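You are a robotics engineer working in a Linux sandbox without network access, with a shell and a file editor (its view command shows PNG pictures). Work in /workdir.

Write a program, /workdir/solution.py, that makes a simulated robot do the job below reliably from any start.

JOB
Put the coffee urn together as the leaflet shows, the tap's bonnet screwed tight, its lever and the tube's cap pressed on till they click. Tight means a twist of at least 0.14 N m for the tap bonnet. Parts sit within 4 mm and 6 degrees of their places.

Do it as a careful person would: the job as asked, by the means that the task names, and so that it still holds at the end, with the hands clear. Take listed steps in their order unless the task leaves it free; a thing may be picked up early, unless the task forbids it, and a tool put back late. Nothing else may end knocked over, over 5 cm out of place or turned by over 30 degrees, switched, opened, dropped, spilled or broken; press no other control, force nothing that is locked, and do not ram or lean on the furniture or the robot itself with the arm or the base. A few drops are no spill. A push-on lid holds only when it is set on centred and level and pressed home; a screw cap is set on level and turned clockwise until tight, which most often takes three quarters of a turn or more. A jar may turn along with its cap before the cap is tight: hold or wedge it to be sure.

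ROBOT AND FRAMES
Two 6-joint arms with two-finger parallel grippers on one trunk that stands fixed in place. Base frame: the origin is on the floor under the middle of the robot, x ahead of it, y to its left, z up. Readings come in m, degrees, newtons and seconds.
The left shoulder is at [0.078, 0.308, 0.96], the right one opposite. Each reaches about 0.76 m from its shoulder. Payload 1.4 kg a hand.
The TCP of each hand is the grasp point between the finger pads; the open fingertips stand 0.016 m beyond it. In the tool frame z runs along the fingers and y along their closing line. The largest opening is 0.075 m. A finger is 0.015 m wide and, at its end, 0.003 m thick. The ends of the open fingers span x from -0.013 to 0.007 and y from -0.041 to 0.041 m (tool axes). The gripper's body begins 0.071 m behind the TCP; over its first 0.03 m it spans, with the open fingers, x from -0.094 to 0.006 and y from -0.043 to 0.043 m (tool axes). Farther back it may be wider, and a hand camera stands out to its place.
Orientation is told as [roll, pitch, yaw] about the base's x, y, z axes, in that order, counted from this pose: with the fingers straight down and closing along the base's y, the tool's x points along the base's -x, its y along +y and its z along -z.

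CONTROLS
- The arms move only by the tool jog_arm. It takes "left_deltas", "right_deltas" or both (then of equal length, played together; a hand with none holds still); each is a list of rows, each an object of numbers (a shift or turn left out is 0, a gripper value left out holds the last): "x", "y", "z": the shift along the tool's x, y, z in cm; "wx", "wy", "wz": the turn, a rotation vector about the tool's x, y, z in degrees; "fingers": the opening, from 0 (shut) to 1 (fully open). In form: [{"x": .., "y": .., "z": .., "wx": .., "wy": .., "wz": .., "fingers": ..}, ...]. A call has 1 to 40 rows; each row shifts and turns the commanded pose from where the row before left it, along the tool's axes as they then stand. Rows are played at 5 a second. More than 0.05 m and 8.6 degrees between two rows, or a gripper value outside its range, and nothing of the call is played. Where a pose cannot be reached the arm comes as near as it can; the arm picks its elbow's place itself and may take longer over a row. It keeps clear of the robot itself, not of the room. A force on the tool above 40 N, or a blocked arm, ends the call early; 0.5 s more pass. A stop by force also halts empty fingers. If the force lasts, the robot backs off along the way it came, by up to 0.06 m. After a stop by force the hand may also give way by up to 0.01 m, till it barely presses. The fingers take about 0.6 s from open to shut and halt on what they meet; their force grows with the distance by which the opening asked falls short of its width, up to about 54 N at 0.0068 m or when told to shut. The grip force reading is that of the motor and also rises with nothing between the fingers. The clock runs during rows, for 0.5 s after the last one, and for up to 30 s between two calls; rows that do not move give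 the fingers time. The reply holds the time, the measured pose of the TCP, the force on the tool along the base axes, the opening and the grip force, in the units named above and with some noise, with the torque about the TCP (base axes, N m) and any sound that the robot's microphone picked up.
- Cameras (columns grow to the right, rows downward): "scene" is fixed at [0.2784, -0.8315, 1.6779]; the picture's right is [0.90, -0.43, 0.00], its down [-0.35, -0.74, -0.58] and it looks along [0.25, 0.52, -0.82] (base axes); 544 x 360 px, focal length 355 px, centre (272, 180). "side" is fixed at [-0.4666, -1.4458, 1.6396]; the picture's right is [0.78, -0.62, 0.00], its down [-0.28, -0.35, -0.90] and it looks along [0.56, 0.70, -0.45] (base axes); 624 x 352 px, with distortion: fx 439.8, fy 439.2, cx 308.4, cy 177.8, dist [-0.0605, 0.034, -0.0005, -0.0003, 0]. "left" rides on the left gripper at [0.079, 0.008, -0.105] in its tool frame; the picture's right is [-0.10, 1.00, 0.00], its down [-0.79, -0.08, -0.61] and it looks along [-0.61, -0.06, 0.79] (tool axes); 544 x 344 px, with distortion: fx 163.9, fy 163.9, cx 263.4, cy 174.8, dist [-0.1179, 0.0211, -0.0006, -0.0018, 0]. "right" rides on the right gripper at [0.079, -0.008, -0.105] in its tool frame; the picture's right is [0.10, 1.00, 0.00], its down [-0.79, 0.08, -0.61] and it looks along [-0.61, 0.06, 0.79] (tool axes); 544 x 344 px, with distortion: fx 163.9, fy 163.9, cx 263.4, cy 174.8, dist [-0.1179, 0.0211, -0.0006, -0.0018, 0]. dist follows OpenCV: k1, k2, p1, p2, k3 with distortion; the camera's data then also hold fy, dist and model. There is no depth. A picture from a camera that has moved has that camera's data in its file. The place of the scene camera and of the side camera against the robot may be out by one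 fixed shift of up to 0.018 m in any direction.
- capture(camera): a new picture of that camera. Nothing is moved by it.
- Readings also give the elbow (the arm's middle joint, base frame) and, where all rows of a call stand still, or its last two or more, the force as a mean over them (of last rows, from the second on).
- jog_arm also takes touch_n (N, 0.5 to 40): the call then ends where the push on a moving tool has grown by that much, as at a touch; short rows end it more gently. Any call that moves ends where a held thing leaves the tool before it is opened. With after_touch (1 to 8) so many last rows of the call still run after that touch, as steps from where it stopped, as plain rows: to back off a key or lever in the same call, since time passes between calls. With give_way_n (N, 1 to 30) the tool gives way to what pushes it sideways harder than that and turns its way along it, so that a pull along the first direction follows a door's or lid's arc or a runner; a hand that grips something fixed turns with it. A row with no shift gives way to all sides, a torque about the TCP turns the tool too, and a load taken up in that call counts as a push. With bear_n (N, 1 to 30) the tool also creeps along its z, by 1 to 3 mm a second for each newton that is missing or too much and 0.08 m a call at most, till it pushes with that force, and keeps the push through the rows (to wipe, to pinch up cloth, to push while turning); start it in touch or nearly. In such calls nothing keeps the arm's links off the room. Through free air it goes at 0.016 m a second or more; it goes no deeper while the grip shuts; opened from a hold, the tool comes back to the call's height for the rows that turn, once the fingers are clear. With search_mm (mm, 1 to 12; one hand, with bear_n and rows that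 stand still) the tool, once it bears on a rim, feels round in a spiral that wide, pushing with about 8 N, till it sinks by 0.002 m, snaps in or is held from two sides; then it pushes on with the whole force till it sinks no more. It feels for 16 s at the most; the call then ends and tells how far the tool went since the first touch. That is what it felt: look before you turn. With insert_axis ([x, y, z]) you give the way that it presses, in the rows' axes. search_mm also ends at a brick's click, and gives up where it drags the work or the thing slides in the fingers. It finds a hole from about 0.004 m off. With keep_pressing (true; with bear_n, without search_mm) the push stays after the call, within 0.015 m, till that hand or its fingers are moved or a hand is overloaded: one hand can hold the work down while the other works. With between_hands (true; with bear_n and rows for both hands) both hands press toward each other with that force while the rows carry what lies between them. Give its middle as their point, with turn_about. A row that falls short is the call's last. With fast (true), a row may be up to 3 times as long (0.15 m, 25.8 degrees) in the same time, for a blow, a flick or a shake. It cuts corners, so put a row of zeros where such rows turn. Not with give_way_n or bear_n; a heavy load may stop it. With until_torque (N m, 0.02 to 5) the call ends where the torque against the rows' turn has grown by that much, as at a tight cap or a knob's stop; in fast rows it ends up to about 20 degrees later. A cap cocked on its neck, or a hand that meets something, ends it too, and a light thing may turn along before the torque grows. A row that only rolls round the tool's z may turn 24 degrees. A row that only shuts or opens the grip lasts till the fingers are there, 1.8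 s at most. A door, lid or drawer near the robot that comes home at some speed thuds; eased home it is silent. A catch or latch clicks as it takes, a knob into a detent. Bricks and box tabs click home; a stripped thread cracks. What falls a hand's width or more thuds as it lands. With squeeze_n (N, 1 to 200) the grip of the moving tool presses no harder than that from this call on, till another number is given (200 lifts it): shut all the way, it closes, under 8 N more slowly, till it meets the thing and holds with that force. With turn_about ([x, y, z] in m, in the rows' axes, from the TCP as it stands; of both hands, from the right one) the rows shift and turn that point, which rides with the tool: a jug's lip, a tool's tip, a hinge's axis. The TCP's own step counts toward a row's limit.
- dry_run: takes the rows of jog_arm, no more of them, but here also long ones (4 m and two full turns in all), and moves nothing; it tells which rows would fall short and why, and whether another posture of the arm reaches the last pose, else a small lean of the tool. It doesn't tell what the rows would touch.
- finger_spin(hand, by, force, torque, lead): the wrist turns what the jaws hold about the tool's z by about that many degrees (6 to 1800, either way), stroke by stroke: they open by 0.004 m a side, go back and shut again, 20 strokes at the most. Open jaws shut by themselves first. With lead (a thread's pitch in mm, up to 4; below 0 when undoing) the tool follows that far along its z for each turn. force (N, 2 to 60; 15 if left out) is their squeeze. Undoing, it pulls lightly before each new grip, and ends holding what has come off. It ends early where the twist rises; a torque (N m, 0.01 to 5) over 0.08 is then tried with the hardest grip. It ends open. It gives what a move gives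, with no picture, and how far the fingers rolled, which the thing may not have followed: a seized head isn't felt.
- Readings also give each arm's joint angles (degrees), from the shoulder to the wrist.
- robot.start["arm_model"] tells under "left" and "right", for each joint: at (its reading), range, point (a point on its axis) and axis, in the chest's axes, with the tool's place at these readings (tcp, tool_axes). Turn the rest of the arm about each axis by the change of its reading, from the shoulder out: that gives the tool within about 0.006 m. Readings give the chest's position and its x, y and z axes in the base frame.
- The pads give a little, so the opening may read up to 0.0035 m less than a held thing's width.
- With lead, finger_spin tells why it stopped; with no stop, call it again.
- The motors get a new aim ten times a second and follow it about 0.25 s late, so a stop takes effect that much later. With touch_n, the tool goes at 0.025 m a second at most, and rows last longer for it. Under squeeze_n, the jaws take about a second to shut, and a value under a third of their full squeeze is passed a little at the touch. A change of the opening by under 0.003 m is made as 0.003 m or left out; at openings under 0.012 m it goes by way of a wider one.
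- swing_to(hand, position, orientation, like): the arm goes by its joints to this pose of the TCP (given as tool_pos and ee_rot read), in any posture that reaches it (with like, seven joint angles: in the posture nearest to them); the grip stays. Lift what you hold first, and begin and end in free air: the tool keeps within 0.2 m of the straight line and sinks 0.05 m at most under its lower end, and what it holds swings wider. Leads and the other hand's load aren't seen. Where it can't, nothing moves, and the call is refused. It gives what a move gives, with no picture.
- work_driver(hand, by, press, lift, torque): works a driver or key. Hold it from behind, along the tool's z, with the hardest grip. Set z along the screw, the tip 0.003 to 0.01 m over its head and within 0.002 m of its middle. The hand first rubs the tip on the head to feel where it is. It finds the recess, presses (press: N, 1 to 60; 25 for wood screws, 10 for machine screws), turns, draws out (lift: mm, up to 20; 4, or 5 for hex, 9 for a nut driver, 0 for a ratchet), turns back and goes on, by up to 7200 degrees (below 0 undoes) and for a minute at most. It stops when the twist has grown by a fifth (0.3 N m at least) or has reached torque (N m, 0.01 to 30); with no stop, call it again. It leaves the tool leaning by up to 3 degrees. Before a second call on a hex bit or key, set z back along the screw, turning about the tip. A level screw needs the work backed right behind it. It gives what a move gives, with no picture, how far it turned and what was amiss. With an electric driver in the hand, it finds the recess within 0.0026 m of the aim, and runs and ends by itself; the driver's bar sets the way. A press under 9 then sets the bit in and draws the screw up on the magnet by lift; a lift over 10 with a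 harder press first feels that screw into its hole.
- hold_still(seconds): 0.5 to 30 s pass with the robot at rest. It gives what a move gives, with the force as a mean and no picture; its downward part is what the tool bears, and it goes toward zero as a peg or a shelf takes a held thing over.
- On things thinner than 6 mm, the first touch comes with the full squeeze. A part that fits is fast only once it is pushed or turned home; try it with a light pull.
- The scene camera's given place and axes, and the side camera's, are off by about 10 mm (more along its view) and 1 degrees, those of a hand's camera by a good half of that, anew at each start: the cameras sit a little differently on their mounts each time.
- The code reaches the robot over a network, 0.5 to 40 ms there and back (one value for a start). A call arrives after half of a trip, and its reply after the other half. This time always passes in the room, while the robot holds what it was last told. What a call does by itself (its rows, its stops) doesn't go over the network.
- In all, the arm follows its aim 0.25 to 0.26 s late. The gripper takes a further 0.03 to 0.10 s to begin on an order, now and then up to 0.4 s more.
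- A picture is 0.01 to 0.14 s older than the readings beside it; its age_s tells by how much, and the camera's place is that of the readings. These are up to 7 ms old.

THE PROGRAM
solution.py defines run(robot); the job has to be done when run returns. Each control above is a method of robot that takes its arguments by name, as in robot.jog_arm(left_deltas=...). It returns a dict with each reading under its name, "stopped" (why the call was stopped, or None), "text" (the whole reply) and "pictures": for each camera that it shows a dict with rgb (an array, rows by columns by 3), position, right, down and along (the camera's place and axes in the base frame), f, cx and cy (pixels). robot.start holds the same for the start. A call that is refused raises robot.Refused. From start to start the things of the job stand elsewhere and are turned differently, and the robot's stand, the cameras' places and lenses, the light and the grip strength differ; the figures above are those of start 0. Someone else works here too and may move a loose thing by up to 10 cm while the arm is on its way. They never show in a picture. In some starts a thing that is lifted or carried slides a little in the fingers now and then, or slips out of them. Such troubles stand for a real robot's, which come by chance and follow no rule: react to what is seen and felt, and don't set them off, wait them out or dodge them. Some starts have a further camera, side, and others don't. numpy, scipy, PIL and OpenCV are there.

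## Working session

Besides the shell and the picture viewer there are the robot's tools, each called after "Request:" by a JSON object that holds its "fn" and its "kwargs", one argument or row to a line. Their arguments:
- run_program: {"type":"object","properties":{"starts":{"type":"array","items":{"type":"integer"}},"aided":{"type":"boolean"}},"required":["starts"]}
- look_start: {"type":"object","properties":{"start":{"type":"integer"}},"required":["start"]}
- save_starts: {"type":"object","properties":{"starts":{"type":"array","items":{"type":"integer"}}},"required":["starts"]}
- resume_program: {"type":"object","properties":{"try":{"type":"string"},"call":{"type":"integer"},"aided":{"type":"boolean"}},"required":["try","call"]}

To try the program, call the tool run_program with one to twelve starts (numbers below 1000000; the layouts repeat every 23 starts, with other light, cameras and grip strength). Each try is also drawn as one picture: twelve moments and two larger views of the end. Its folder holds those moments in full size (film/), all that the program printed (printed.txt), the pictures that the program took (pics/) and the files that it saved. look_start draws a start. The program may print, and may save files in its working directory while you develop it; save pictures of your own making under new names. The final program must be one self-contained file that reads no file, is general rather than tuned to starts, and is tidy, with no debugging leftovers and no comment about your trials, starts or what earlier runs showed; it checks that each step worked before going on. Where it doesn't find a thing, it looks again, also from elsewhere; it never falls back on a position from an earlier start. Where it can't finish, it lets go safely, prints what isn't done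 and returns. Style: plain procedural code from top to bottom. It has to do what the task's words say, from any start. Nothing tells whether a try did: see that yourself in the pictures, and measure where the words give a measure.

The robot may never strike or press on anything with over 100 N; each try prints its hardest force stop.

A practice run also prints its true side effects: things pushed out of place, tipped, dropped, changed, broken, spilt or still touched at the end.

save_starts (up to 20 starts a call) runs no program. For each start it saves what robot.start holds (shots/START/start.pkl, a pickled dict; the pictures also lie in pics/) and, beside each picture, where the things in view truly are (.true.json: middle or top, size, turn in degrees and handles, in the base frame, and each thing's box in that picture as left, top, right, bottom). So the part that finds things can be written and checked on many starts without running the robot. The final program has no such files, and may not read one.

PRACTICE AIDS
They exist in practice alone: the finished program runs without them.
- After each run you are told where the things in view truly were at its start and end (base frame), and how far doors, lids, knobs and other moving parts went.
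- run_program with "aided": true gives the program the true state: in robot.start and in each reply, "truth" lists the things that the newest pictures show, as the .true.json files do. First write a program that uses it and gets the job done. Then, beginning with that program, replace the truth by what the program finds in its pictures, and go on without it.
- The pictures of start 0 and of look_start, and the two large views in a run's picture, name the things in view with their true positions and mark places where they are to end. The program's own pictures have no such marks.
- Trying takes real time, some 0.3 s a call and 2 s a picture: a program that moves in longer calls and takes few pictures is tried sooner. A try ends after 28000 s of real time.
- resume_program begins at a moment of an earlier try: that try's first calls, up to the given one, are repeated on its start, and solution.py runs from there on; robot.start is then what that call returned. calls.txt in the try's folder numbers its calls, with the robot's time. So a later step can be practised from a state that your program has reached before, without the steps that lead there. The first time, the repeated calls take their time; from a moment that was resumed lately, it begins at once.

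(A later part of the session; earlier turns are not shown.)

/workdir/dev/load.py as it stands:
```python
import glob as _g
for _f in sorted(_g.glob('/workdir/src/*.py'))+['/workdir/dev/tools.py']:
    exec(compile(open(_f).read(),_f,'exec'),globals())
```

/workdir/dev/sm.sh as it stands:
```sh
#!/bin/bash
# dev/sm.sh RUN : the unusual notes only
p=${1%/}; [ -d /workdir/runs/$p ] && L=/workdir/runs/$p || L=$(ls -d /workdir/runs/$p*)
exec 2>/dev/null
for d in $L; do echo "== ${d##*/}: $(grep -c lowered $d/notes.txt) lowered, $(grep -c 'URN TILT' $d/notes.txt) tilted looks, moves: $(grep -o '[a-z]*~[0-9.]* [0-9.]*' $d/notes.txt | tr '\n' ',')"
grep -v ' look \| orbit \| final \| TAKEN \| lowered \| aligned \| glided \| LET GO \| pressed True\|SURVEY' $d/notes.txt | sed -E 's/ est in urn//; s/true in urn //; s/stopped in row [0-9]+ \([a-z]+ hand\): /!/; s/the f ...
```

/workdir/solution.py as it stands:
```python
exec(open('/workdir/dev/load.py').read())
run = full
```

Request:
{"fn": "run_program", "kwargs": {
  "starts": [152,420,421,422,423,424,425,426,427,428,429,430],
  "aided": true
}}

```text
start 152: the program ran to its end; ended at 970 s after 676 calls; force stops 0; side effects: none; picture: runs/065_start152/film.png
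truly, at the start (base frame, m): coffee urn middle [0.745, 0.12, 0.87], turned 10.0 degrees; tap plunger middle [0.482, 0.38, 0.789], turned -90.0 degrees; tap spring middle [0.482, 0.325, 0.77], turned -90.0 degrees; sight tube middle [0.483, 0.21, 0.831], turned -90.0 degrees; pump stem middle [0.477, -0.176, 0.835], turned -147.0 degrees; coffee basket middle [0.676, -0.229, 0.775], turned -71.0 degrees; spreader plate middle [0.452, -0.347, 0.748], turned -86.0 degrees; urn lid middle [0.738, 0.436, 0.764], turned -30.0 degrees; tap bonnet middle [0.451, 0.107, 0.749], turned 116.0 degrees; tap lever middle [0.483, 0.267, 0.788], turned -90.0 degrees; tube cap middle [0.421, 0.032, 0.752], turned -72.0 degrees; tap parts board middle [0.482, 0.295, 0.756], turned -90.0 degrees
truly, at the end (base frame, m): coffee urn middle [0.474, -0.035, 0.87], turned -94.0 degrees; tap plunger middle [0.352, -0.027, 0.845], turned -144.0 degrees; sight tube middle [0.439, -0.132, 0.91], turned -113.0 degrees; pump stem middle [0.516, -0.037, 0.885], turned -132.0 degrees; coffee basket middle [0.517, -0.037, 0.937], turned -65.0 degrees; spreader plate middle [0.517, -0.037, 0.972], turned -50.0 degrees; urn lid middle [0.517, -0.038, 1.015], turned -71.0 degrees; tap bonnet middle [0.352, -0.027, 0.851], turned 118.0 degrees; tap lever middle [0.352, -0.027, 0.887], turned -94.0 degrees; tube cap middle [0.439, -0.132, 0.99], turned -16.0 degrees
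The urn is put together.

start 420: the program ran to its end; ended at 938 s after 707 calls; force stops 0; side effects: none; picture: runs/065_start420/film.png
truly, at the start (base frame, m): coffee urn middle [0.701, -0.04, 0.87], turned -166.0 degrees; tap plunger middle [0.44, 0.278, 0.789], turned -99.0 degrees; tap spring middle [0.432, 0.223, 0.77], turned -99.0 degrees; sight tube middle [0.414, 0.11, 0.831], turned -99.0 degrees; pump stem middle [0.447, -0.232, 0.835], turned -171.0 degrees; coffee basket middle [0.626, -0.325, 0.775], turned -179.0 degrees; spreader plate middle [0.467, -0.529, 0.748], turned 26.0 degrees; urn lid middle [0.666, 0.293, 0.764], turned -86.0 degrees; tap bonnet middle [0.475, -0.133, 0.749], turned -70.0 degrees; tap lever middle [0.423, 0.166, 0.788], turned -99.0 degrees; tube cap middle [0.418, -0.043, 0.752], turned 118.0 degrees; tap parts board middle [0.427, 0.194, 0.756], turned -99.0 degrees
truly, at the end (base frame, m): coffee urn middle [0.549, -0.002, 0.87], turned -161.0 degrees; sight tube middle [0.445, -0.008, 0.91], turned -111.0 degrees; pump stem middle [0.562, -0.043, 0.885], turned -152.0 degrees; coffee basket middle [0.562, -0.043, 0.937], turned -130.0 degrees; spreader plate middle [0.562, -0.042, 0.972], turned 84.0 degrees; urn lid middle [0.561, -0.041, 1.015], turned -128.0 degrees; tap bonnet middle [0.509, 0.114, 0.851], turned -48.0 degrees; tube cap middle [0.446, -0.007, 0.99], turned 125.0 degrees
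The urn is put together.

start 421: the program ran to its end; ended at 662 s after 466 calls; force stops 0; side effects: none; picture: runs/065_start421/film.png
truly, at the start (base frame, m): coffee urn middle [0.607, 0.006, 0.87], turned -87.0 degrees; tap plunger middle [0.405, 0.433, 0.789], turned -73.0 degrees; tap spring middle [0.421, 0.381, 0.77], turned -73.0 degrees; sight tube middle [0.455, 0.271, 0.831], turned -73.0 degrees; pump stem middle [0.515, -0.211, 0.835], turned 54.0 degrees; coffee basket middle [0.701, -0.264, 0.775], turned 140.0 degrees; spreader plate middle [0.556, -0.468, 0.748], turned 170.0 degrees; urn lid middle [0.63, 0.411, 0.764], turned -125.0 degrees; tap bonnet middle [0.534, 0.202, 0.749], turned 54.0 degrees; tap lever middle [0.438, 0.325, 0.788], turned -73.0 degrees; tube cap middle [0.399, 0.065, 0.752], turned -163.0 degrees; tap parts board middle [0.43, 0.352, 0.756], turned -73.0 degrees
truly, at the end (base frame, m): coffee urn middle [0.51, -0.008, 0.87], turned -84.0 degrees; tap plunger middle [0.388, -0.02, 0.845], turned -158.0 degrees; sight tube middle [0.492, -0.108, 0.91], turned -105.0 degrees; pump stem middle [0.551, -0.004, 0.885], turned 71.0 degrees; coffee basket middle [0.551, -0.004, 0.937], turned 167.0 degrees; spreader plate middle [0.552, -0.004, 0.972], turned -144.0 degrees; urn lid middle [0.551, -0.002, 1.015], turned -169.0 degrees; tap bonnet middle [0.388, -0.02, 0.851], turned 53.0 degrees; tap lever middle [0.388, -0.02, 0.887], turned -83.0 degrees; tube cap middle [0.491, -0.109, 0.99], turned -126.0 degrees; tap parts board middle [0.431, 0.353, 0.756], turned -73.0 degrees
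The urn is put together.

start 422: the program ran to its end; ended at 678 s after 460 calls; force stops 0; side effects: none; picture: runs/065_start422/film.png
truly, at the start (base frame, m): coffee urn middle [0.627, 0.124, 0.87], turned -177.0 degrees; tap plunger middle [0.36, 0.349, 0.789], turned -96.0 degrees; tap spring middle [0.354, 0.295, 0.77], turned -96.0 degrees; sight tube middle [0.341, 0.18, 0.831], turned -96.0 degrees; pump stem middle [0.487, -0.181, 0.835], turned 147.0 degrees; coffee basket middle [0.655, -0.182, 0.775], turned 114.0 degrees; spreader plate middle [0.461, -0.361, 0.748], turned 154.0 degrees; urn lid middle [0.606, 0.44, 0.764], turned 52.0 degrees; tap bonnet middle [0.43, 0.358, 0.749], turned 92.0 degrees; tap lever middle [0.348, 0.237, 0.788], turned -96.0 degrees; tube cap middle [0.404, 0.088, 0.752], turned -82.0 degrees; tap parts board middle [0.351, 0.265, 0.756], turned -96.0 degrees
truly, at the end (base frame, m): coffee urn middle [0.503, 0.064, 0.87], turned -140.0 degrees; tap plunger middle [0.423, 0.158, 0.845], turned -160.0 degrees; sight tube middle [0.41, 0.021, 0.91], turned -120.0 degrees; pump stem middle [0.53, 0.031, 0.885], turned 170.0 degrees; coffee basket middle [0.53, 0.031, 0.937], turned 145.0 degrees; spreader plate middle [0.531, 0.031, 0.972], turned -156.0 degrees; urn lid middle [0.53, 0.032, 1.015], turned 12.0 degrees; tap bonnet middle [0.424, 0.157, 0.851], turned 44.0 degrees; tap lever middle [0.423, 0.158, 0.887], turned 38.0 degrees; tube cap middle [0.409, 0.021, 0.99], turned -51.0 degrees; tap parts board middle [0.351, 0.265, 0.756], turned -96.0 degrees
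The urn is put together.

start 423: the program ran to its end; ended at 717 s after 480 calls; force stops 0; side effects: none; picture: runs/065_start423/film.png
truly, at the start (base frame, m): coffee urn middle [0.644, -0.012, 0.87], turned -15.0 degrees; tap plunger middle [0.453, 0.37, 0.789], turned -110.0 degrees; tap spring middle [0.434, 0.318, 0.77], turned -110.0 degrees; sight tube middle [0.395, 0.21, 0.831], turned -110.0 degrees; pump stem middle [0.336, -0.242, 0.835], turned 37.0 degrees; coffee basket middle [0.648, -0.383, 0.775], turned -74.0 degrees; spreader plate middle [0.414, -0.503, 0.748], turned -67.0 degrees; urn lid middle [0.712, 0.324, 0.764], turned -103.0 degrees; tap bonnet middle [0.431, -0.114, 0.749], turned 150.0 degrees; tap lever middle [0.414, 0.263, 0.788], turned -110.0 degrees; tube cap middle [0.49, -0.232, 0.752], turned 117.0 degrees; tap parts board middle [0.424, 0.29, 0.756], turned -110.0 degrees
truly, at the end (base frame, m): coffee urn middle [0.496, 0.02, 0.87], turned -65.0 degrees; tap plunger middle [0.385, -0.032, 0.845], turned -160.0 degrees; sight tube middle [0.513, -0.082, 0.91], turned -144.0 degrees; pump stem middle [0.534, 0.039, 0.885], turned 70.0 degrees; coffee basket middle [0.534, 0.039, 0.937], turned -29.0 degrees; spreader plate middle [0.535, 0.039, 0.972], turned -2.0 degrees; urn lid middle [0.535, 0.038, 1.015], turned -127.0 degrees; tap bonnet middle [0.385, -0.032, 0.851], turned 156.0 degrees; tap lever middle [0.385, -0.032, 0.887], turned -64.0 degrees; tube cap middle [0.512, -0.082, 0.99], turned 112.0 degrees
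The urn is put together.

start 424: the program ran to its end; ended at 889 s after 588 calls; force stops 0; side effects: none; picture: runs/065_start424/film.png
truly, at the start (base frame, m): coffee urn middle [0.662, -0.1, 0.87], turned -94.0 degrees; tap plunger middle [0.461, 0.192, 0.789], turned -90.0 degrees; tap spring middle [0.461, 0.137, 0.77], turned -90.0 degrees; sight tube middle [0.462, 0.022, 0.831], turned -90.0 degrees; pump stem middle [0.394, -0.271, 0.835], turned 127.0 degrees; coffee basket middle [0.571, -0.327, 0.775], turned 2.0 degrees; spreader plate middle [0.496, -0.535, 0.748], turned 176.0 degrees; urn lid middle [0.723, 0.232, 0.764], turned -112.0 degrees; tap bonnet middle [0.492, 0.301, 0.749], turned -42.0 degrees; tap lever middle [0.462, 0.079, 0.788], turned -90.0 degrees; tube cap middle [0.41, -0.129, 0.752], turned -64.0 degrees; tap parts board middle [0.462, 0.107, 0.756], turned -90.0 degrees
truly, at the end (base frame, m): coffee urn middle [0.464, -0.131, 0.87], turned -84.0 degrees; tap plunger middle [0.342, -0.143, 0.845], turned -160.0 degrees; tap spring middle [0.341, -0.143, 0.844], turned -101.0 degrees; sight tube middle [0.446, -0.233, 0.91], turned -65.0 degrees; pump stem middle [0.505, -0.128, 0.885], turned 102.0 degrees; coffee basket middle [0.505, -0.128, 0.937], turned 18.0 degrees; spreader plate middle [0.506, -0.127, 0.972], turned -128.0 degrees; urn lid middle [0.505, -0.126, 1.015], turned -146.0 degrees; tap bonnet middle [0.342, -0.144, 0.851], turned -121.0 degrees; tap lever middle [0.342, -0.143, 0.887], turned -84.0 degrees; tube cap middle [0.445, -0.233, 0.99], turned -52.0 degrees
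Setback: the tube cap is not where it was
The urn is put together.

start 425: the program ran to its end; ended at 745 s after 507 calls; force stops 0; side effects: none; picture: runs/065_start425/film.png
truly, at the start (base frame, m): coffee urn middle [0.664, -0.117, 0.87], turned -91.0 degrees; tap plunger middle [0.408, 0.284, 0.789], turned -55.0 degrees; tap spring middle [0.439, 0.239, 0.77], turned -55.0 degrees; sight tube middle [0.505, 0.145, 0.831], turned -55.0 degrees; pump stem middle [0.433, -0.268, 0.835], turned 22.0 degrees; coffee basket middle [0.676, -0.358, 0.775], turned -76.0 degrees; spreader plate middle [0.53, -0.596, 0.748], turned -168.0 degrees; urn lid middle [0.782, 0.186, 0.764], turned 118.0 degrees; tap bonnet middle [0.457, -0.077, 0.749], turned -73.0 degrees; tap lever middle [0.473, 0.191, 0.788], turned -55.0 degrees; tube cap middle [0.525, -0.451, 0.752], turned 10.0 degrees; tap parts board middle [0.456, 0.214, 0.756], turned -55.0 degrees
truly, at the end (base frame, m): coffee urn middle [0.492, -0.069, 0.87], turned -98.0 degrees; tap plunger middle [0.371, -0.052, 0.845], turned -96.0 degrees; tap spring middle [0.372, -0.051, 0.844], turned -100.0 degrees; sight tube middle [0.451, -0.164, 0.91], turned -78.0 degrees; pump stem middle [0.534, -0.074, 0.885], turned 44.0 degrees; coffee basket middle [0.534, -0.074, 0.937], turned -55.0 degrees; spreader plate middle [0.534, -0.075, 0.972], turned -116.0 degrees; urn lid middle [0.534, -0.074, 1.015], turned 89.0 degrees; tap bonnet middle [0.371, -0.052, 0.851], turned -65.0 degrees; tap lever middle [0.371, -0.052, 0.887], turned -98.0 degrees; tube cap middle [0.45, -0.163, 0.99], turned 54.0 degrees
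The urn is put together.

start 426: the program ran to its end; ended at 806 s after 559 calls; force stops 0; side effects: none; picture: runs/065_start426/film.png
truly, at the start (base frame, m): coffee urn middle [0.709, 0.136, 0.87], turned -48.0 degrees; tap plunger middle [0.445, 0.339, 0.789], turned -82.0 degrees; tap spring middle [0.453, 0.285, 0.77], turned -82.0 degrees; sight tube middle [0.468, 0.171, 0.831], turned -82.0 degrees; pump stem middle [0.481, -0.019, 0.835], turned -73.0 degrees; coffee basket middle [0.693, -0.202, 0.775], turned -100.0 degrees; spreader plate middle [0.516, -0.301, 0.748], turned -161.0 degrees; urn lid middle [0.715, 0.537, 0.764], turned -178.0 degrees; tap bonnet middle [0.484, 0.498, 0.749], turned 107.0 degrees; tap lever middle [0.46, 0.227, 0.788], turned -82.0 degrees; tube cap middle [0.463, -0.148, 0.752], turned -161.0 degrees; tap parts board middle [0.457, 0.255, 0.756], turned -82.0 degrees
truly, at the end (base frame, m): coffee urn middle [0.513, -0.011, 0.87], turned -58.0 degrees; tap plunger middle [0.409, -0.076, 0.845], turned -138.0 degrees; sight tube middle [0.541, -0.11, 0.91], turned -79.0 degrees; pump stem middle [0.548, 0.012, 0.885], turned -77.0 degrees; coffee basket middle [0.548, 0.011, 0.937], turned -78.0 degrees; spreader plate middle [0.548, 0.012, 0.972], turned -130.0 degrees; urn lid middle [0.548, 0.013, 1.015], turned 134.0 degrees; tap bonnet middle [0.409, -0.077, 0.851], turned 27.0 degrees; tap lever middle [0.409, -0.076, 0.887], turned -59.0 degrees; tube cap middle [0.542, -0.11, 0.99], turned -177.0 degrees
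The urn is put together.

start 427: the program ran to its end; ended at 663 s after 479 calls; force stops 0; side effects: none; picture: runs/065_start427/film.png
truly, at the start (base frame, m): coffee urn middle [0.56, 0.549, 0.87], turned 145.0 degrees; tap plunger middle [0.076, 0.565, 0.789], turned -51.0 degrees; tap spring middle [0.11, 0.522, 0.77], turned -51.0 degrees; sight tube middle [0.183, 0.433, 0.831], turned -51.0 degrees; pump stem middle [0.368, 0.362, 0.835], turned 57.0 degrees; coffee basket middle [0.51, 0.196, 0.775], turned 129.0 degrees; spreader plate middle [0.684, 0.025, 0.748], turned 2.0 degrees; urn lid middle [0.344, 0.779, 0.764], turned 51.0 degrees; tap bonnet middle [0.185, 0.558, 0.749], turned -162.0 degrees; tap lever middle [0.147, 0.477, 0.788], turned -51.0 degrees; tube cap middle [0.259, 0.484, 0.752], turned -171.0 degrees; tap parts board middle [0.129, 0.499, 0.756], turned -51.0 degrees
truly, at the end (base frame, m): coffee urn middle [0.498, 0.49, 0.87], turned -158.0 degrees; sight tube middle [0.395, 0.479, 0.91], turned -128.0 degrees; pump stem middle [0.514, 0.45, 0.885], turned 60.0 degrees; coffee basket middle [0.513, 0.45, 0.937], turned 162.0 degrees; spreader plate middle [0.514, 0.45, 0.972], turned 44.0 degrees; urn lid middle [0.514, 0.451, 1.015], turned 13.0 degrees; tap bonnet middle [0.452, 0.604, 0.851], turned 74.0 degrees; tap lever middle [0.451, 0.603, 0.887], turned -158.0 degrees; tube cap middle [0.395, 0.479, 0.99], turned 122.0 degrees; tap parts board middle [0.129, 0.499, 0.756], turned -51.0 degrees
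The urn is put together.

start 428: the program ran to its end; ended at 939 s after 631 calls; force stops 0; side effects: none; picture: runs/065_start428/film.png
truly, at the start (base frame, m): coffee urn middle [0.745, 0.12, 0.87], turned 10.0 degrees; tap plunger middle [0.482, 0.38, 0.789], turned -90.0 degrees; tap spring middle [0.482, 0.325, 0.77], turned -90.0 degrees; sight tube middle [0.483, 0.21, 0.831], turned -90.0 degrees; pump stem middle [0.477, -0.176, 0.835], turned -147.0 degrees; coffee basket middle [0.676, -0.229, 0.775], turned -71.0 degrees; spreader plate middle [0.452, -0.347, 0.748], turned -86.0 degrees; urn lid middle [0.737, 0.436, 0.764], turned -30.0 degrees; tap bonnet middle [0.451, 0.108, 0.749], turned 116.0 degrees; tap lever middle [0.482, 0.267, 0.788], turned -90.0 degrees; tube cap middle [0.421, 0.032, 0.752], turned -72.0 degrees; tap parts board middle [0.482, 0.295, 0.756], turned -90.0 degrees
truly, at the end (base frame, m): coffee urn middle [0.461, -0.003, 0.87], turned -77.0 degrees; tap plunger middle [0.341, -0.029, 0.845], turned -156.0 degrees; sight tube middle [0.456, -0.106, 0.91], turned -78.0 degrees; pump stem middle [0.501, 0.006, 0.885], turned -132.0 degrees; coffee basket middle [0.502, 0.006, 0.937], turned -48.0 degrees; spreader plate middle [0.503, 0.007, 0.972], turned -42.0 degrees; urn lid middle [0.501, 0.007, 1.015], turned -63.0 degrees; tap bonnet middle [0.341, -0.03, 0.851], turned 84.0 degrees; tap lever middle [0.341, -0.029, 0.887], turned -79.0 degrees; tube cap middle [0.455, -0.106, 0.99], turned -69.0 degrees
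The urn is put together.

start 429: the program ran to its end; ended at 930 s after 639 calls; force stops 0; side effects: none; picture: runs/065_start429/film.png
truly, at the start (base frame, m): coffee urn middle [0.702, -0.042, 0.87], turned 92.0 degrees; tap plunger middle [0.45, 0.307, 0.789], turned -59.0 degrees; tap spring middle [0.478, 0.26, 0.77], turned -59.0 degrees; sight tube middle [0.537, 0.161, 0.831], turned -59.0 degrees; pump stem middle [0.475, -0.316, 0.835], turned 147.0 degrees; coffee basket middle [0.693, -0.329, 0.775], turned 67.0 degrees; spreader plate middle [0.55, -0.522, 0.748], turned 93.0 degrees; urn lid middle [0.749, 0.234, 0.764], turned 107.0 degrees; tap bonnet middle [0.491, -0.118, 0.749], turned 111.0 degrees; tap lever middle [0.508, 0.21, 0.788], turned -59.0 degrees; tube cap middle [0.5, -0.04, 0.752], turned -57.0 degrees; tap parts board middle [0.493, 0.234, 0.756], turned -59.0 degrees
truly, at the end (base frame, m): coffee urn middle [0.502, -0.056, 0.87], turned -146.0 degrees; tap plunger middle [0.432, 0.045, 0.845], turned -111.0 degrees; tap spring middle [0.431, 0.045, 0.844], turned -89.0 degrees; sight tube middle [0.404, -0.09, 0.91], turned -86.0 degrees; pump stem middle [0.524, -0.092, 0.885], turned 170.0 degrees; coffee basket middle [0.525, -0.092, 0.937], turned 91.0 degrees; spreader plate middle [0.526, -0.092, 0.972], turned 147.0 degrees; urn lid middle [0.524, -0.09, 1.015], turned 71.0 degrees; tap bonnet middle [0.433, 0.045, 0.851], turned 70.0 degrees; tap lever middle [0.432, 0.045, 0.887], turned -146.0 degrees; tube cap middle [0.403, -0.089, 0.99], turned -73.0 degrees
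The urn is put together.

start 430: the program ran to its end; ended at 1114 s after 954 calls; force stops 0; side effects: none; picture: runs/065_start430/film.png
truly, at the start (base frame, m): coffee urn middle [0.63, -0.061, 0.87], turned -88.0 degrees; tap plunger middle [0.431, 0.322, 0.789], turned -98.0 degrees; tap spring middle [0.423, 0.268, 0.77], turned -98.0 degrees; sight tube middle [0.406, 0.154, 0.831], turned -98.0 degrees; pump stem middle [0.456, -0.338, 0.835], turned 176.0 degrees; coffee basket middle [0.583, -0.345, 0.775], turned 0.0 degrees; spreader plate middle [0.473, -0.579, 0.748], turned 16.0 degrees; urn lid middle [0.66, 0.272, 0.764], turned -104.0 degrees; tap bonnet middle [0.405, -0.037, 0.749], turned 164.0 degrees; tap lever middle [0.414, 0.21, 0.788], turned -98.0 degrees; tube cap middle [0.379, -0.206, 0.752], turned -132.0 degrees; tap parts board middle [0.418, 0.238, 0.756], turned -98.0 degrees
truly, at the end (base frame, m): coffee urn middle [0.517, -0.013, 0.87], turned -119.0 degrees; tap plunger middle [0.413, 0.044, 0.846], turned -147.0 degrees; tap spring middle [0.407, 0.049, 0.86], turned -97.0 degrees; sight tube middle [0.406, 0.154, 0.831], turned -98.0 degrees; pump stem middle [0.456, -0.338, 0.835], turned 176.0 degrees; coffee basket middle [0.583, -0.345, 0.775], turned 0.0 degrees; spreader plate middle [0.473, -0.579, 0.748], turned 16.0 degrees; urn lid middle [0.66, 0.272, 0.764], turned -104.0 degrees; tap bonnet middle [0.519, 0.161, 0.749], turned 104.0 degrees; tap lever middle [0.414, 0.21, 0.788], turned -98.0 degrees; tube cap middle [0.379, -0.206, 0.752], turned -132.0 degrees
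Setback: the tap bonnet did not go in
Setback: the tap bonnet did not go in
Setback: the tap bonnet did not go in
Setback: the tap bonnet did not go in
Setback: the tap bonnet did not go in
Setback: the tap bonnet did not go in
Setback: the tap bonnet did not go in
Setback: the tap bonnet did not go in
Not done: the urn still lacks the tap bonnet, tap lever, sight tube, tube cap, pump stem, coffee basket, spreader plate, urn lid.
```

```bash
cd /workdir && ls && wc -l src/* && cp /tmp/cand_062.py solution.py && W=220 dev/sm.sh 065_start430 | head -60
```

```text
dev
k0.py
pics
runs
shots
solution.py
src
start0
tab.py
   149 src/a_geometry.py
    65 src/b_shapes.py
   221 src/c_state.py
   256 src/d_vision.py
    88 src/d_vision2.py
   238 src/e_motion.py
   346 src/f_survey.py
   204 src/g_handle.py
   195 src/h_put.py
   167 src/i_urn.py
    90 src/j_main.py
  2019 total
== 065_start430: 59 lowered, 0 tilted looks, moves: bonnet~0.61 0.73,bonnet~0.61 0.82,bonnet~0.55 0.80,urn~0.79 0.86,
59 115s FIND urn [0.574 -0.019] -> (([0.582, -0.022, 0.739]), 157) true (([0.580, -0.024, 0.74 ]), 157, 0)
59 115s HAULED right 0.030 planned [0.564 -0.012] 157 urn est [0.582 -0.022] 157 true [0.580 -0.024] 157 tilt 0
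96 176s FIND urn [0.554 -0.033] -> (([0.555, -0.031, 0.74 ]), 151) true (([0.553, -0.033, 0.74 ]), 151, 0)
96 176s HAULED left 0.012 planned [0.556 -0.046] 148 urn est [0.555 -0.031] 151 true [0.553 -0.033] 151 tilt 0
263 368s TROUBLE the bonnet did not go in [] ['F [0.5, 0.7, -1.6] w 58.9 ', 'F [-0.6, 0.5, 0.5] w 13.7 '] []
361 476s TROUBLE the bonnet did not go in [] ['F [0.1, -0.1, -1.9] w 58.1 ', 'F [-0.5, 0.8, 0.2] w 13.7 '] []
459 585s TROUBLE the bonnet did not go in [] ['F [1.3, 0.2, -0.4] w 58.1 ', 'F [-0.2, -0.5, 0.0] w 13.7 '] []
558 692s TROUBLE the bonnet did not go in [] ['F [-0.1, -0.1, -0.5] w 58.9 ', 'F [-0.6, 0.2, 0.7] w 13.7 '] []
657 795s TROUBLE the bonnet did not go in [] ['F [0.2, 0.2, -1.4] w 58.1 ', 'F [-0.3, 0.5, 0.3] w 13.7 '] []
756 900s TROUBLE the bonnet did not go in [] ['F [2.0, -0.5, -0.8] w 58.1 ', 'F [-1.3, 0.4, -1.9] w 13.7 '] []
855 1005s TROUBLE the bonnet did not go in [] ['F [0.6, -0.3, -0.9] w 58.0 ', 'F [-0.2, 0.8, -0.2] w 13.7 '] []
953 1108s TROUBLE the bonnet did not go in [] ['F [-0.5, -0.7, -0.9] w 58.0 ', 'F [0.7, -0.4, -0.3] w 13.7 '] []
954 1114s END ['bonnet', 'lever', 'tube', 'tube cap', 'stem', 'basket', 'spreader plate', 'urn lid'] real 2162
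```

```bash
cd /workdir && cat src/h_put.py
```

```text
# ---------------------------------------------------------------- putting in

# Where a part ends, in the urn's axes; how far above that it meets its guide, and how far above it is let go or worked home (mm).
SEATS = {PLUNGER: (TAP @ shift(z=0.078), 36, 2), SPRING: (TAP @ shift(z=0.097), 35, 18), BONNET: (TAP @ shift(z=0.1025), 29.5, 5),
         LEVER: (TAP @ shift(z=0.1205), 11.5, 4), GLASS: (GAUGE @ shift(z=0.083), 164, 8), CAP: (GAUGE @ shift(z=0.238), 21, 7),
         STEM: (shift(z=0.05), 15, 2), BASKET: (shift(z=0.162), 80, 5), SPREADER: (shift(z=0.224), 16, 3), LID: (shift(z=0.251), 12, -1)}
ON_TAP = (PLUNGER, SPRING, BONNET, LEVER)
FASTENED = (BONNET, LEVER, CAP)
THREAD, TWIST = 0.002, 0.28   # the bonnet's pitch (m); twice the twist that it needs (N m), as the joints' friction blurs the reading
# Where a part is offered, try after try: ahead of the hand and to its left (mm). A part that bears on a rim creeps ahead.
OFFERS = np.array([(-0.5, 0), (-2, 0), (1, 0), (-0.5, 1.5), (-0.5, -1.5), (-3.5, 0)])


def ease_of_putting(hand, name, holds):
    """For holds given as the tool's pose in the axes of the seat."""
    seat, mouth, free = SEATS[name]
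    way = [pose_of(URN) @ seat @ shift(z=up / 1000) @ holds for up in np.linspace(free, mouth + 20, int(mouth / 40) + 2)]
    return ease(hand, np.stack(way + [backed(way[0], 0.045)], -3), room({name: None}), GRIPS[name][1] / 1000 + 0.012)


def ease_by_spin(hand):
    """For the part in the hand, turned on its seat by each of the HEADINGS."""
    name = HELD[hand]
    merit = ease_of_putting(hand, name, turn("z", HEADINGS) @ inverse(POSE[name]))
    return np.where((name != LEVER) | (HEADINGS % 180 == 0), merit, -1)


def best_hold(hand, name, place=None):
    """The hold with which the hand best takes the part and, if it can, puts it in; how well it can do both, and each alone.
    With a place, the part is thought to rest there, turned as suits best."""
    pose = pose_of(name) if place is None else place
    holds = all_holds(name, pose)
    taking, putting = ease_of_taking(hand, name, pose, holds), ease_of_putting(hand, name, holds)
    if name == BONNET:   # the hand needs room to swing round it
        swing = (putting > 1).sum(1, keepdims=True)
        putting = np.minimum(putting, swing / 8 - 0.5 * (swing < 3))
    if name == LEVER:   # its paddle is wider than its hub, and turns if a finger meets it
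        putting[np.abs(holds[..., 1, 1]) > 0.7] = -1
    putting = np.maximum(putting, np.roll(putting, len(HEADINGS) // 2, 1)) if name == LEVER and place is None else putting.max(1, keepdims=True)
    merit = varied(np.minimum(taking, putting) + 0.1 * (taking + putting) - 0.005 * np.abs(bearing(-holds[..., 2, [2, 0]]) - 30))
    hold = holds.reshape(-1, 4, 4)[(merit if merit.max() > 0.3 else varied(taking)).argmax()]
    return dict(hold=hold, both=merit.max(), taking=taking.max(), putting=putting.max())


def over_seat(name, spin, up):
    """The tool's pose that holds the part so many mm over its seat."""
    return pose_of(URN) @ SEATS[name][0] @ turn("z", spin) @ shift(z=up / 1000) @ inverse(POSE[name])


def off_seat(name):
    """How far the part's axis passes beside the mouth of its guide, how far the part is above its seat (mm), and its tilt (degrees)."""
    seat, mouth, _ = SEATS[name]
    axis, foot = (inverse(seat) @ relative(URN, name)[0])[:3, 2:].T * [[1], [1000]]
    return length(foot[:2] + (mouth - foot[2]) * axis[:2]), foot[2], np.degrees(np.arccos(min(axis[2], 1)))


def seated(name):
    beside, above, tilt = off_seat(name)
    return beside < 4 and abs(above) < 3.5 and tilt < 2.5


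def press_home(hand, clicks):
    """Press down harder and harder, taking out any push to the side, till there is one more click; then ease off."""
    start, ordered, idle, push = angles(hand), read_tool(hand), reading(hand, "ft_force"), -8 * UP
    for _ in range(9):
        target = pushing(hand, start, push)
        stopped, ordered = jog(hand, rows_along([ordered, target]) + [{}] * 2)["stopped"], target
        felt = reading(hand, "ft_force") - idle
        if stopped or NOW["clicks"] > clicks or felt[2] > 28:
            break
        push = push + [0.7 * felt[0], 0.7 * felt[1], -5]
    if not stopped:
        jog(hand, rows_along([ordered, read_tool(hand)]) + [{}])
    return NOW["clicks"] > clicks


def orbit(hand, name, degrees, drop=0.0, **options):
    """Swing the hand round the thing's upright axis; gives the degrees that it went, and why it stopped."""
    start, count = tool_pose(hand), int(abs(degrees) / 8) + 1
    axis = shift(*pose_of(name)[:3, 3])
    poses = [as_read(hand, axis @ turn("z", degrees * k / count) @ shift(z=-drop * k / count) @ inverse(axis) @ start) for k in range(1, count + 1)]
    reply = jog(hand, rows_along([read_tool(hand)] + poses) + [{}], **options)
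    return wrap(bearing((tool_pose(hand) @ inverse(start))[:, 0]) - degrees / 2) + degrees / 2, reply["stopped"]


def free_stroke(hand, spin):
    """How far the hand can swing round the seat either way from this spin: at ease, unless that makes the stroke very short."""
    merit = np.roll(ease_by_spin(hand), -int(spin / 10))
    for least in (0.6 * abs(merit.max()), 0.6, 0.4):
        first, last = (way * np.argmin(np.r_[side > least, False]) for way, side in ((10, merit[1:10]), (-10, merit[:-10:-1])))
        if first - last >= 40:
            break
    return first, last


def screw_tight(hand, spin):
    """Turn the bonnet clockwise, stroke by stroke, till the twist stops the hand twice running.
    If that comes too soon, the bonnet sits cocked and is turned off again."""
    first, last = free_stroke(hand, spin)
    at, total, stops, undoing = 0.0, 0.0, 0, False
    while first != last and -60 < total < 1800 and stops < 5:
        went, stopped = orbit(hand, BONNET, last - at, THREAD * (at - last) / 360, until_torque=2 * TWIST if undoing else TWIST)
        at, total = at + went, total - went
        stops = (stops + 1 if abs(went) < 30 else 1) if stopped else 0
        if stops == 2 and not undoing:
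            if total > 800:
                return True
            first, last, undoing = last, first, True
        set_fingers(hand, gape(BONNET))
        at += orbit(hand, BONNET, first - at)[0]
        slide(hand, over_seat(BONNET, spin + at, max(0, 5.7 - 1000 * THREAD * total / 360)))
        set_fingers(hand, 0, squeeze_n=30)
    return False


def watch(hand):
    """Look at the part in the hand and at the urn. A wide part hides the urn from that hand, so the other one looks too."""
    name = HELD[hand]
    shares = look(hand, name, URN)
    if name in WIDE:
        shares[URN] = np.fmax(shares[URN], look(OTHER[hand], URN, name)[URN])
    return shares


def offer(hand, spin, aside, level):
    """Line the part up, so many mm over its seat, and lower it. True if it has gone into its guide."""
    name, shares = HELD[hand], []
    free = SEATS[name][2]
    aside = shift(*carry(turn("z", bearing(tool_pose(hand)[:, 1]) - 90), np.r_[aside, 0][None] / 1000)[0])
    for up in (12, 7, 4):
        check_hold(hand)
        shares.append(watch(hand))
        if ease_by_spin(hand)[HEADINGS == spin] < -0.6:
            return False
        glide(hand, aside @ over_seat(name, spin, level + up))
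    if all(share[URN] < ABSENT for share in shares):
        lose(URN)
    if shares[-1][name] < ABSENT:
        return False
    glide(hand, aside @ over_seat(name, spin, level + 2.5))
    glide(hand, aside @ over_seat(name, spin, max(free, level - 7)), 0.003)
    for up in [*np.arange(level - 45, free + 15, -45), free]:
        lower(hand, aside @ over_seat(name, spin, up))
        check_hold(hand)
        absent = watch(hand)[name] < ABSENT and name != PLUNGER   # the plunger hardly shows in its dark bore
        beside, above, tilt = off_seat(name)
        if absent or beside > 4 or tilt > 6 or above > up + 4:
            return False
    return True


def leave_on_seat(hand, spin):
    """Let go of the part. If it is loose and shows from outside, see that it stays."""
    name = HELD[hand]
    let_go(hand, URN)
    believe(name, SEATS[name][0] @ turn("z", spin), doubt(2, 2, 2, 0) if name == LID else doubt(0.7, 0.7, 0.7, 2 * (name == LEVER)), URN)
    gone = look(hand, URN, name)[name] < ABSENT and name in (PLUNGER, GLASS, LID)
    gone = gone and not sight(hand, name, (pose_of(name) @ shift(z=GRIPS[name][0] / 1000))[:3, 3], angles(hand), ABSENT)
    if name == LID:
        look(OTHER[hand], URN, LID)
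    if gone or name == LID and not seated(LID):
        hand_over(name, None)
        lose(name)


def put_in(hand):
    """Fit the part in the hand to the urn. False if it does not go in as it is held."""
    name, merit = HELD[hand], varied(ease_by_spin(hand))
    spin, (seat, mouth, _) = HEADINGS[merit.argmax()], SEATS[name]
    if merit.max() < 0:
        return False
    park(OTHER[hand], 45)
    point, level = np.r_[(pose_of(URN) @ seat)[:2, 3], TABLE + (0.14 if name in ON_TAP else 0.26)], mouth
    if name not in WIDE and not sight(hand, URN, point, aim(hand, over_seat(name, spin, level + 20)), SEEN):
        lose(URN)
    travel(hand, aim(hand, over_seat(name, spin, level + 20)))
    if name in WIDE and not sight(OTHER[hand], URN, point, angles(OTHER[hand]), SEEN):
        lose(URN)
    for aside in OFFERS * (2 if name == LID else 1):
        clicks = NOW["clicks"]
        done = offer(hand, spin, aside, level) or name in (LEVER, CAP) and NOW["clicks"] > clicks
        if done and name in FASTENED:
            done = screw_tight(hand, spin) if name == BONNET else press_home(hand, clicks)
            add_doubt(URN, doubt(2, 0, 0, 2))
        if done:
            leave_on_seat(hand, spin)
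            return True
        add_doubt(URN, doubt(1, 0, 0, 1))
        beside, above, _ = off_seat(name)
        level = mouth - 30 if above < mouth - 40 and beside < 6 else mouth
        glide(hand, shift(z=(level + 20 - above) / 1000) @ tool_pose(hand), 0.006)
    glide(hand, shift(z=(mouth - level) / 1000) @ tool_pose(hand), 0.006)
    return False
```

```bash
cd /workdir && cat src/j_main.py; grep -n "final" runs/065_start420/notes.txt | cut -c1-200
```

```text
# ---------------------------------------------------------------- the job

def parts_left():
    return [name for name in SEATS if ON.get(name) != URN]


def swap_ends(name):
    """Take the part's other end for its top."""
    swap, change = shift(z=HEIGHT[name]) @ turn("x", 180), np.eye(6 * len(SLOTS))
    change[SLOT[name], SLOT[name]] = adjoint(inverse(swap))
    POSE[name], NOW["doubt"] = POSE[name] @ swap, change @ NOW["doubt"] @ change.T


def move_for(hand, name):
    """Move a part to a place from where this hand can put it in. False if there is no way."""
    return set_aside(name, [hand], suits=lambda place: best_hold(hand, name, place)["both"] > 0.6)


def fetch(name):
    """Take a part so that it can be put in. If no hand can do both, first move the part or the urn."""
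    fussy = 0
    for _ in range(9):
        if not sure(name):
            raise Trouble(f"the {name} is not found")
        if name in (SPRING, GLASS) and lies(pose_of(name)) and all(best_hold(hand, name)["both"] < 0.5 for hand in SIDE):
            swap_ends(name)
        options = {hand: best_hold(hand, name) for hand in SIDE}
        both, taker = (max(SIDE, key=lambda hand: options[hand][key]) for key in ("both", "taking"))
        if options[both]["both"] > 0.3:
            return take(both, name, options[both]["hold"])
        if options[taker]["taking"] < 0.5 and (name == LID and stroke_lid_near() or make_room(parts_left())):
            continue
        putters = sorted(SIDE, key=lambda hand: -options[hand]["putting"] - 0.2 * (hand == taker))
        if not any(options[hand]["putting"] > 0.5 and move_for(hand, name) for hand in putters):
            fussy = min(fussy + 1, 3)
            bring_urn_near(parts_left(), fussy)
    raise Trouble(f"the {name} cannot be taken so that it goes in")


def put_away(hand):
    set_down(hand, free_places(HELD[hand], [hand]))


def next_step():
    """Go on from whatever state the work is in, till the next part is in."""
    name = parts_left()[0]
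    for hand in list(HELD):
        check_hold(hand)
    take_stock()
    if name not in FASTENED and sure(name) and ON[name] is None and seated(name):
        return hand_over(name, URN)
    for hand in list(HELD):
        if HELD[hand] != name or not NOW["urn is near"]:
            put_away(hand)
    if not NOW["urn is near"]:
        bring_urn_near(parts_left())
        NOW["urn is near"] = True
    if not HELD:
        fetch(name)
    if not put_in(ON[name]):
        if name in (BONNET, CAP) and name in DROPPED:
            swap_ends(name)
        if name != GLASS:
            put_away(ON[name])
        raise Trouble(f"the {name} did not go in")


def attempt(step, *arguments):
    """False if the step ends in trouble."""
    try:
        step(*arguments)
    except (Trouble, ValueError) as trouble:
        print("Setback:", trouble)
        return False
    return True


def run(robot):
    begin(robot)
    NOW.update({"urn is near": False, "setbacks": 0, "bare": []})
    attempt(survey)
    while parts_left() and NOW["setbacks"] < 8:
        NOW["setbacks"] = 0 if attempt(next_step) else NOW["setbacks"] + 1
    for hand in list(HELD):
        attempt(put_away, hand)
    for hand in SIDE:
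        attempt(park, hand, 45)
    print(f"Not done: the urn still lacks the {', '.join(parts_left())}." if parts_left() else "The urn is put together.")
348:707 938s   final tap plunger est in urn [165.   -0.1  78.1] tilt 0.1 | true in urn [164.2  -0.9] z [ 78. 132.] tilt 0 yaw 54
349:707 938s   final tap spring est in urn [165.   0.  97.] tilt 0.0 | true in urn [163.6  -2.8] z [ 96. 112.] tilt 0 yaw 75
350:707 938s   final tap bonnet est in urn [165.   -0.2 102.8] tilt 0.4 | true in urn [164.5   0.1] z [102. 120.] tilt 0 yaw 113
351:707 938s   final tap lever est in urn [164.5  -0.6 121.8] tilt 0.5 | true in urn [164.2  -0.9] z [121. 173.] tilt 0 yaw 179
352:707 938s   final sight tube est in urn [70.5 99.7 83.3] tilt 0.3 | true in urn [ 70.  100.3] z [ 83. 258.] tilt 0 yaw 50
353:707 938s   final tube cap est in urn [ 71.1  99.8 238.6] tilt 0.1 | true in urn [70.6 99. ] z [238. 263.] tilt 0 yaw -74
354:707 938s   final pump stem est in urn [-0.1  0.2 49.5] tilt 0.7 | true in urn [-1.2  1.1] z [ 50. 240.] tilt 0 yaw 9
355:707 938s   final coffee basket est in urn [  0.   0. 162.] tilt 0.0 | true in urn [-1.2  1.1] z [162. 232.] tilt 0 yaw 31
356:707 938s   final spreader plate est in urn [  0.1  -0.1 224.4] tilt 0.3 | true in urn [-0.2  0.7] z [224. 240.] tilt 0 yaw -115
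357:707 938s   final urn lid est in urn [  1.2   0.9 251.5] tilt 0.2 | true in urn [1.1 1.4] z [251. 299.] tilt 0 yaw 33
```

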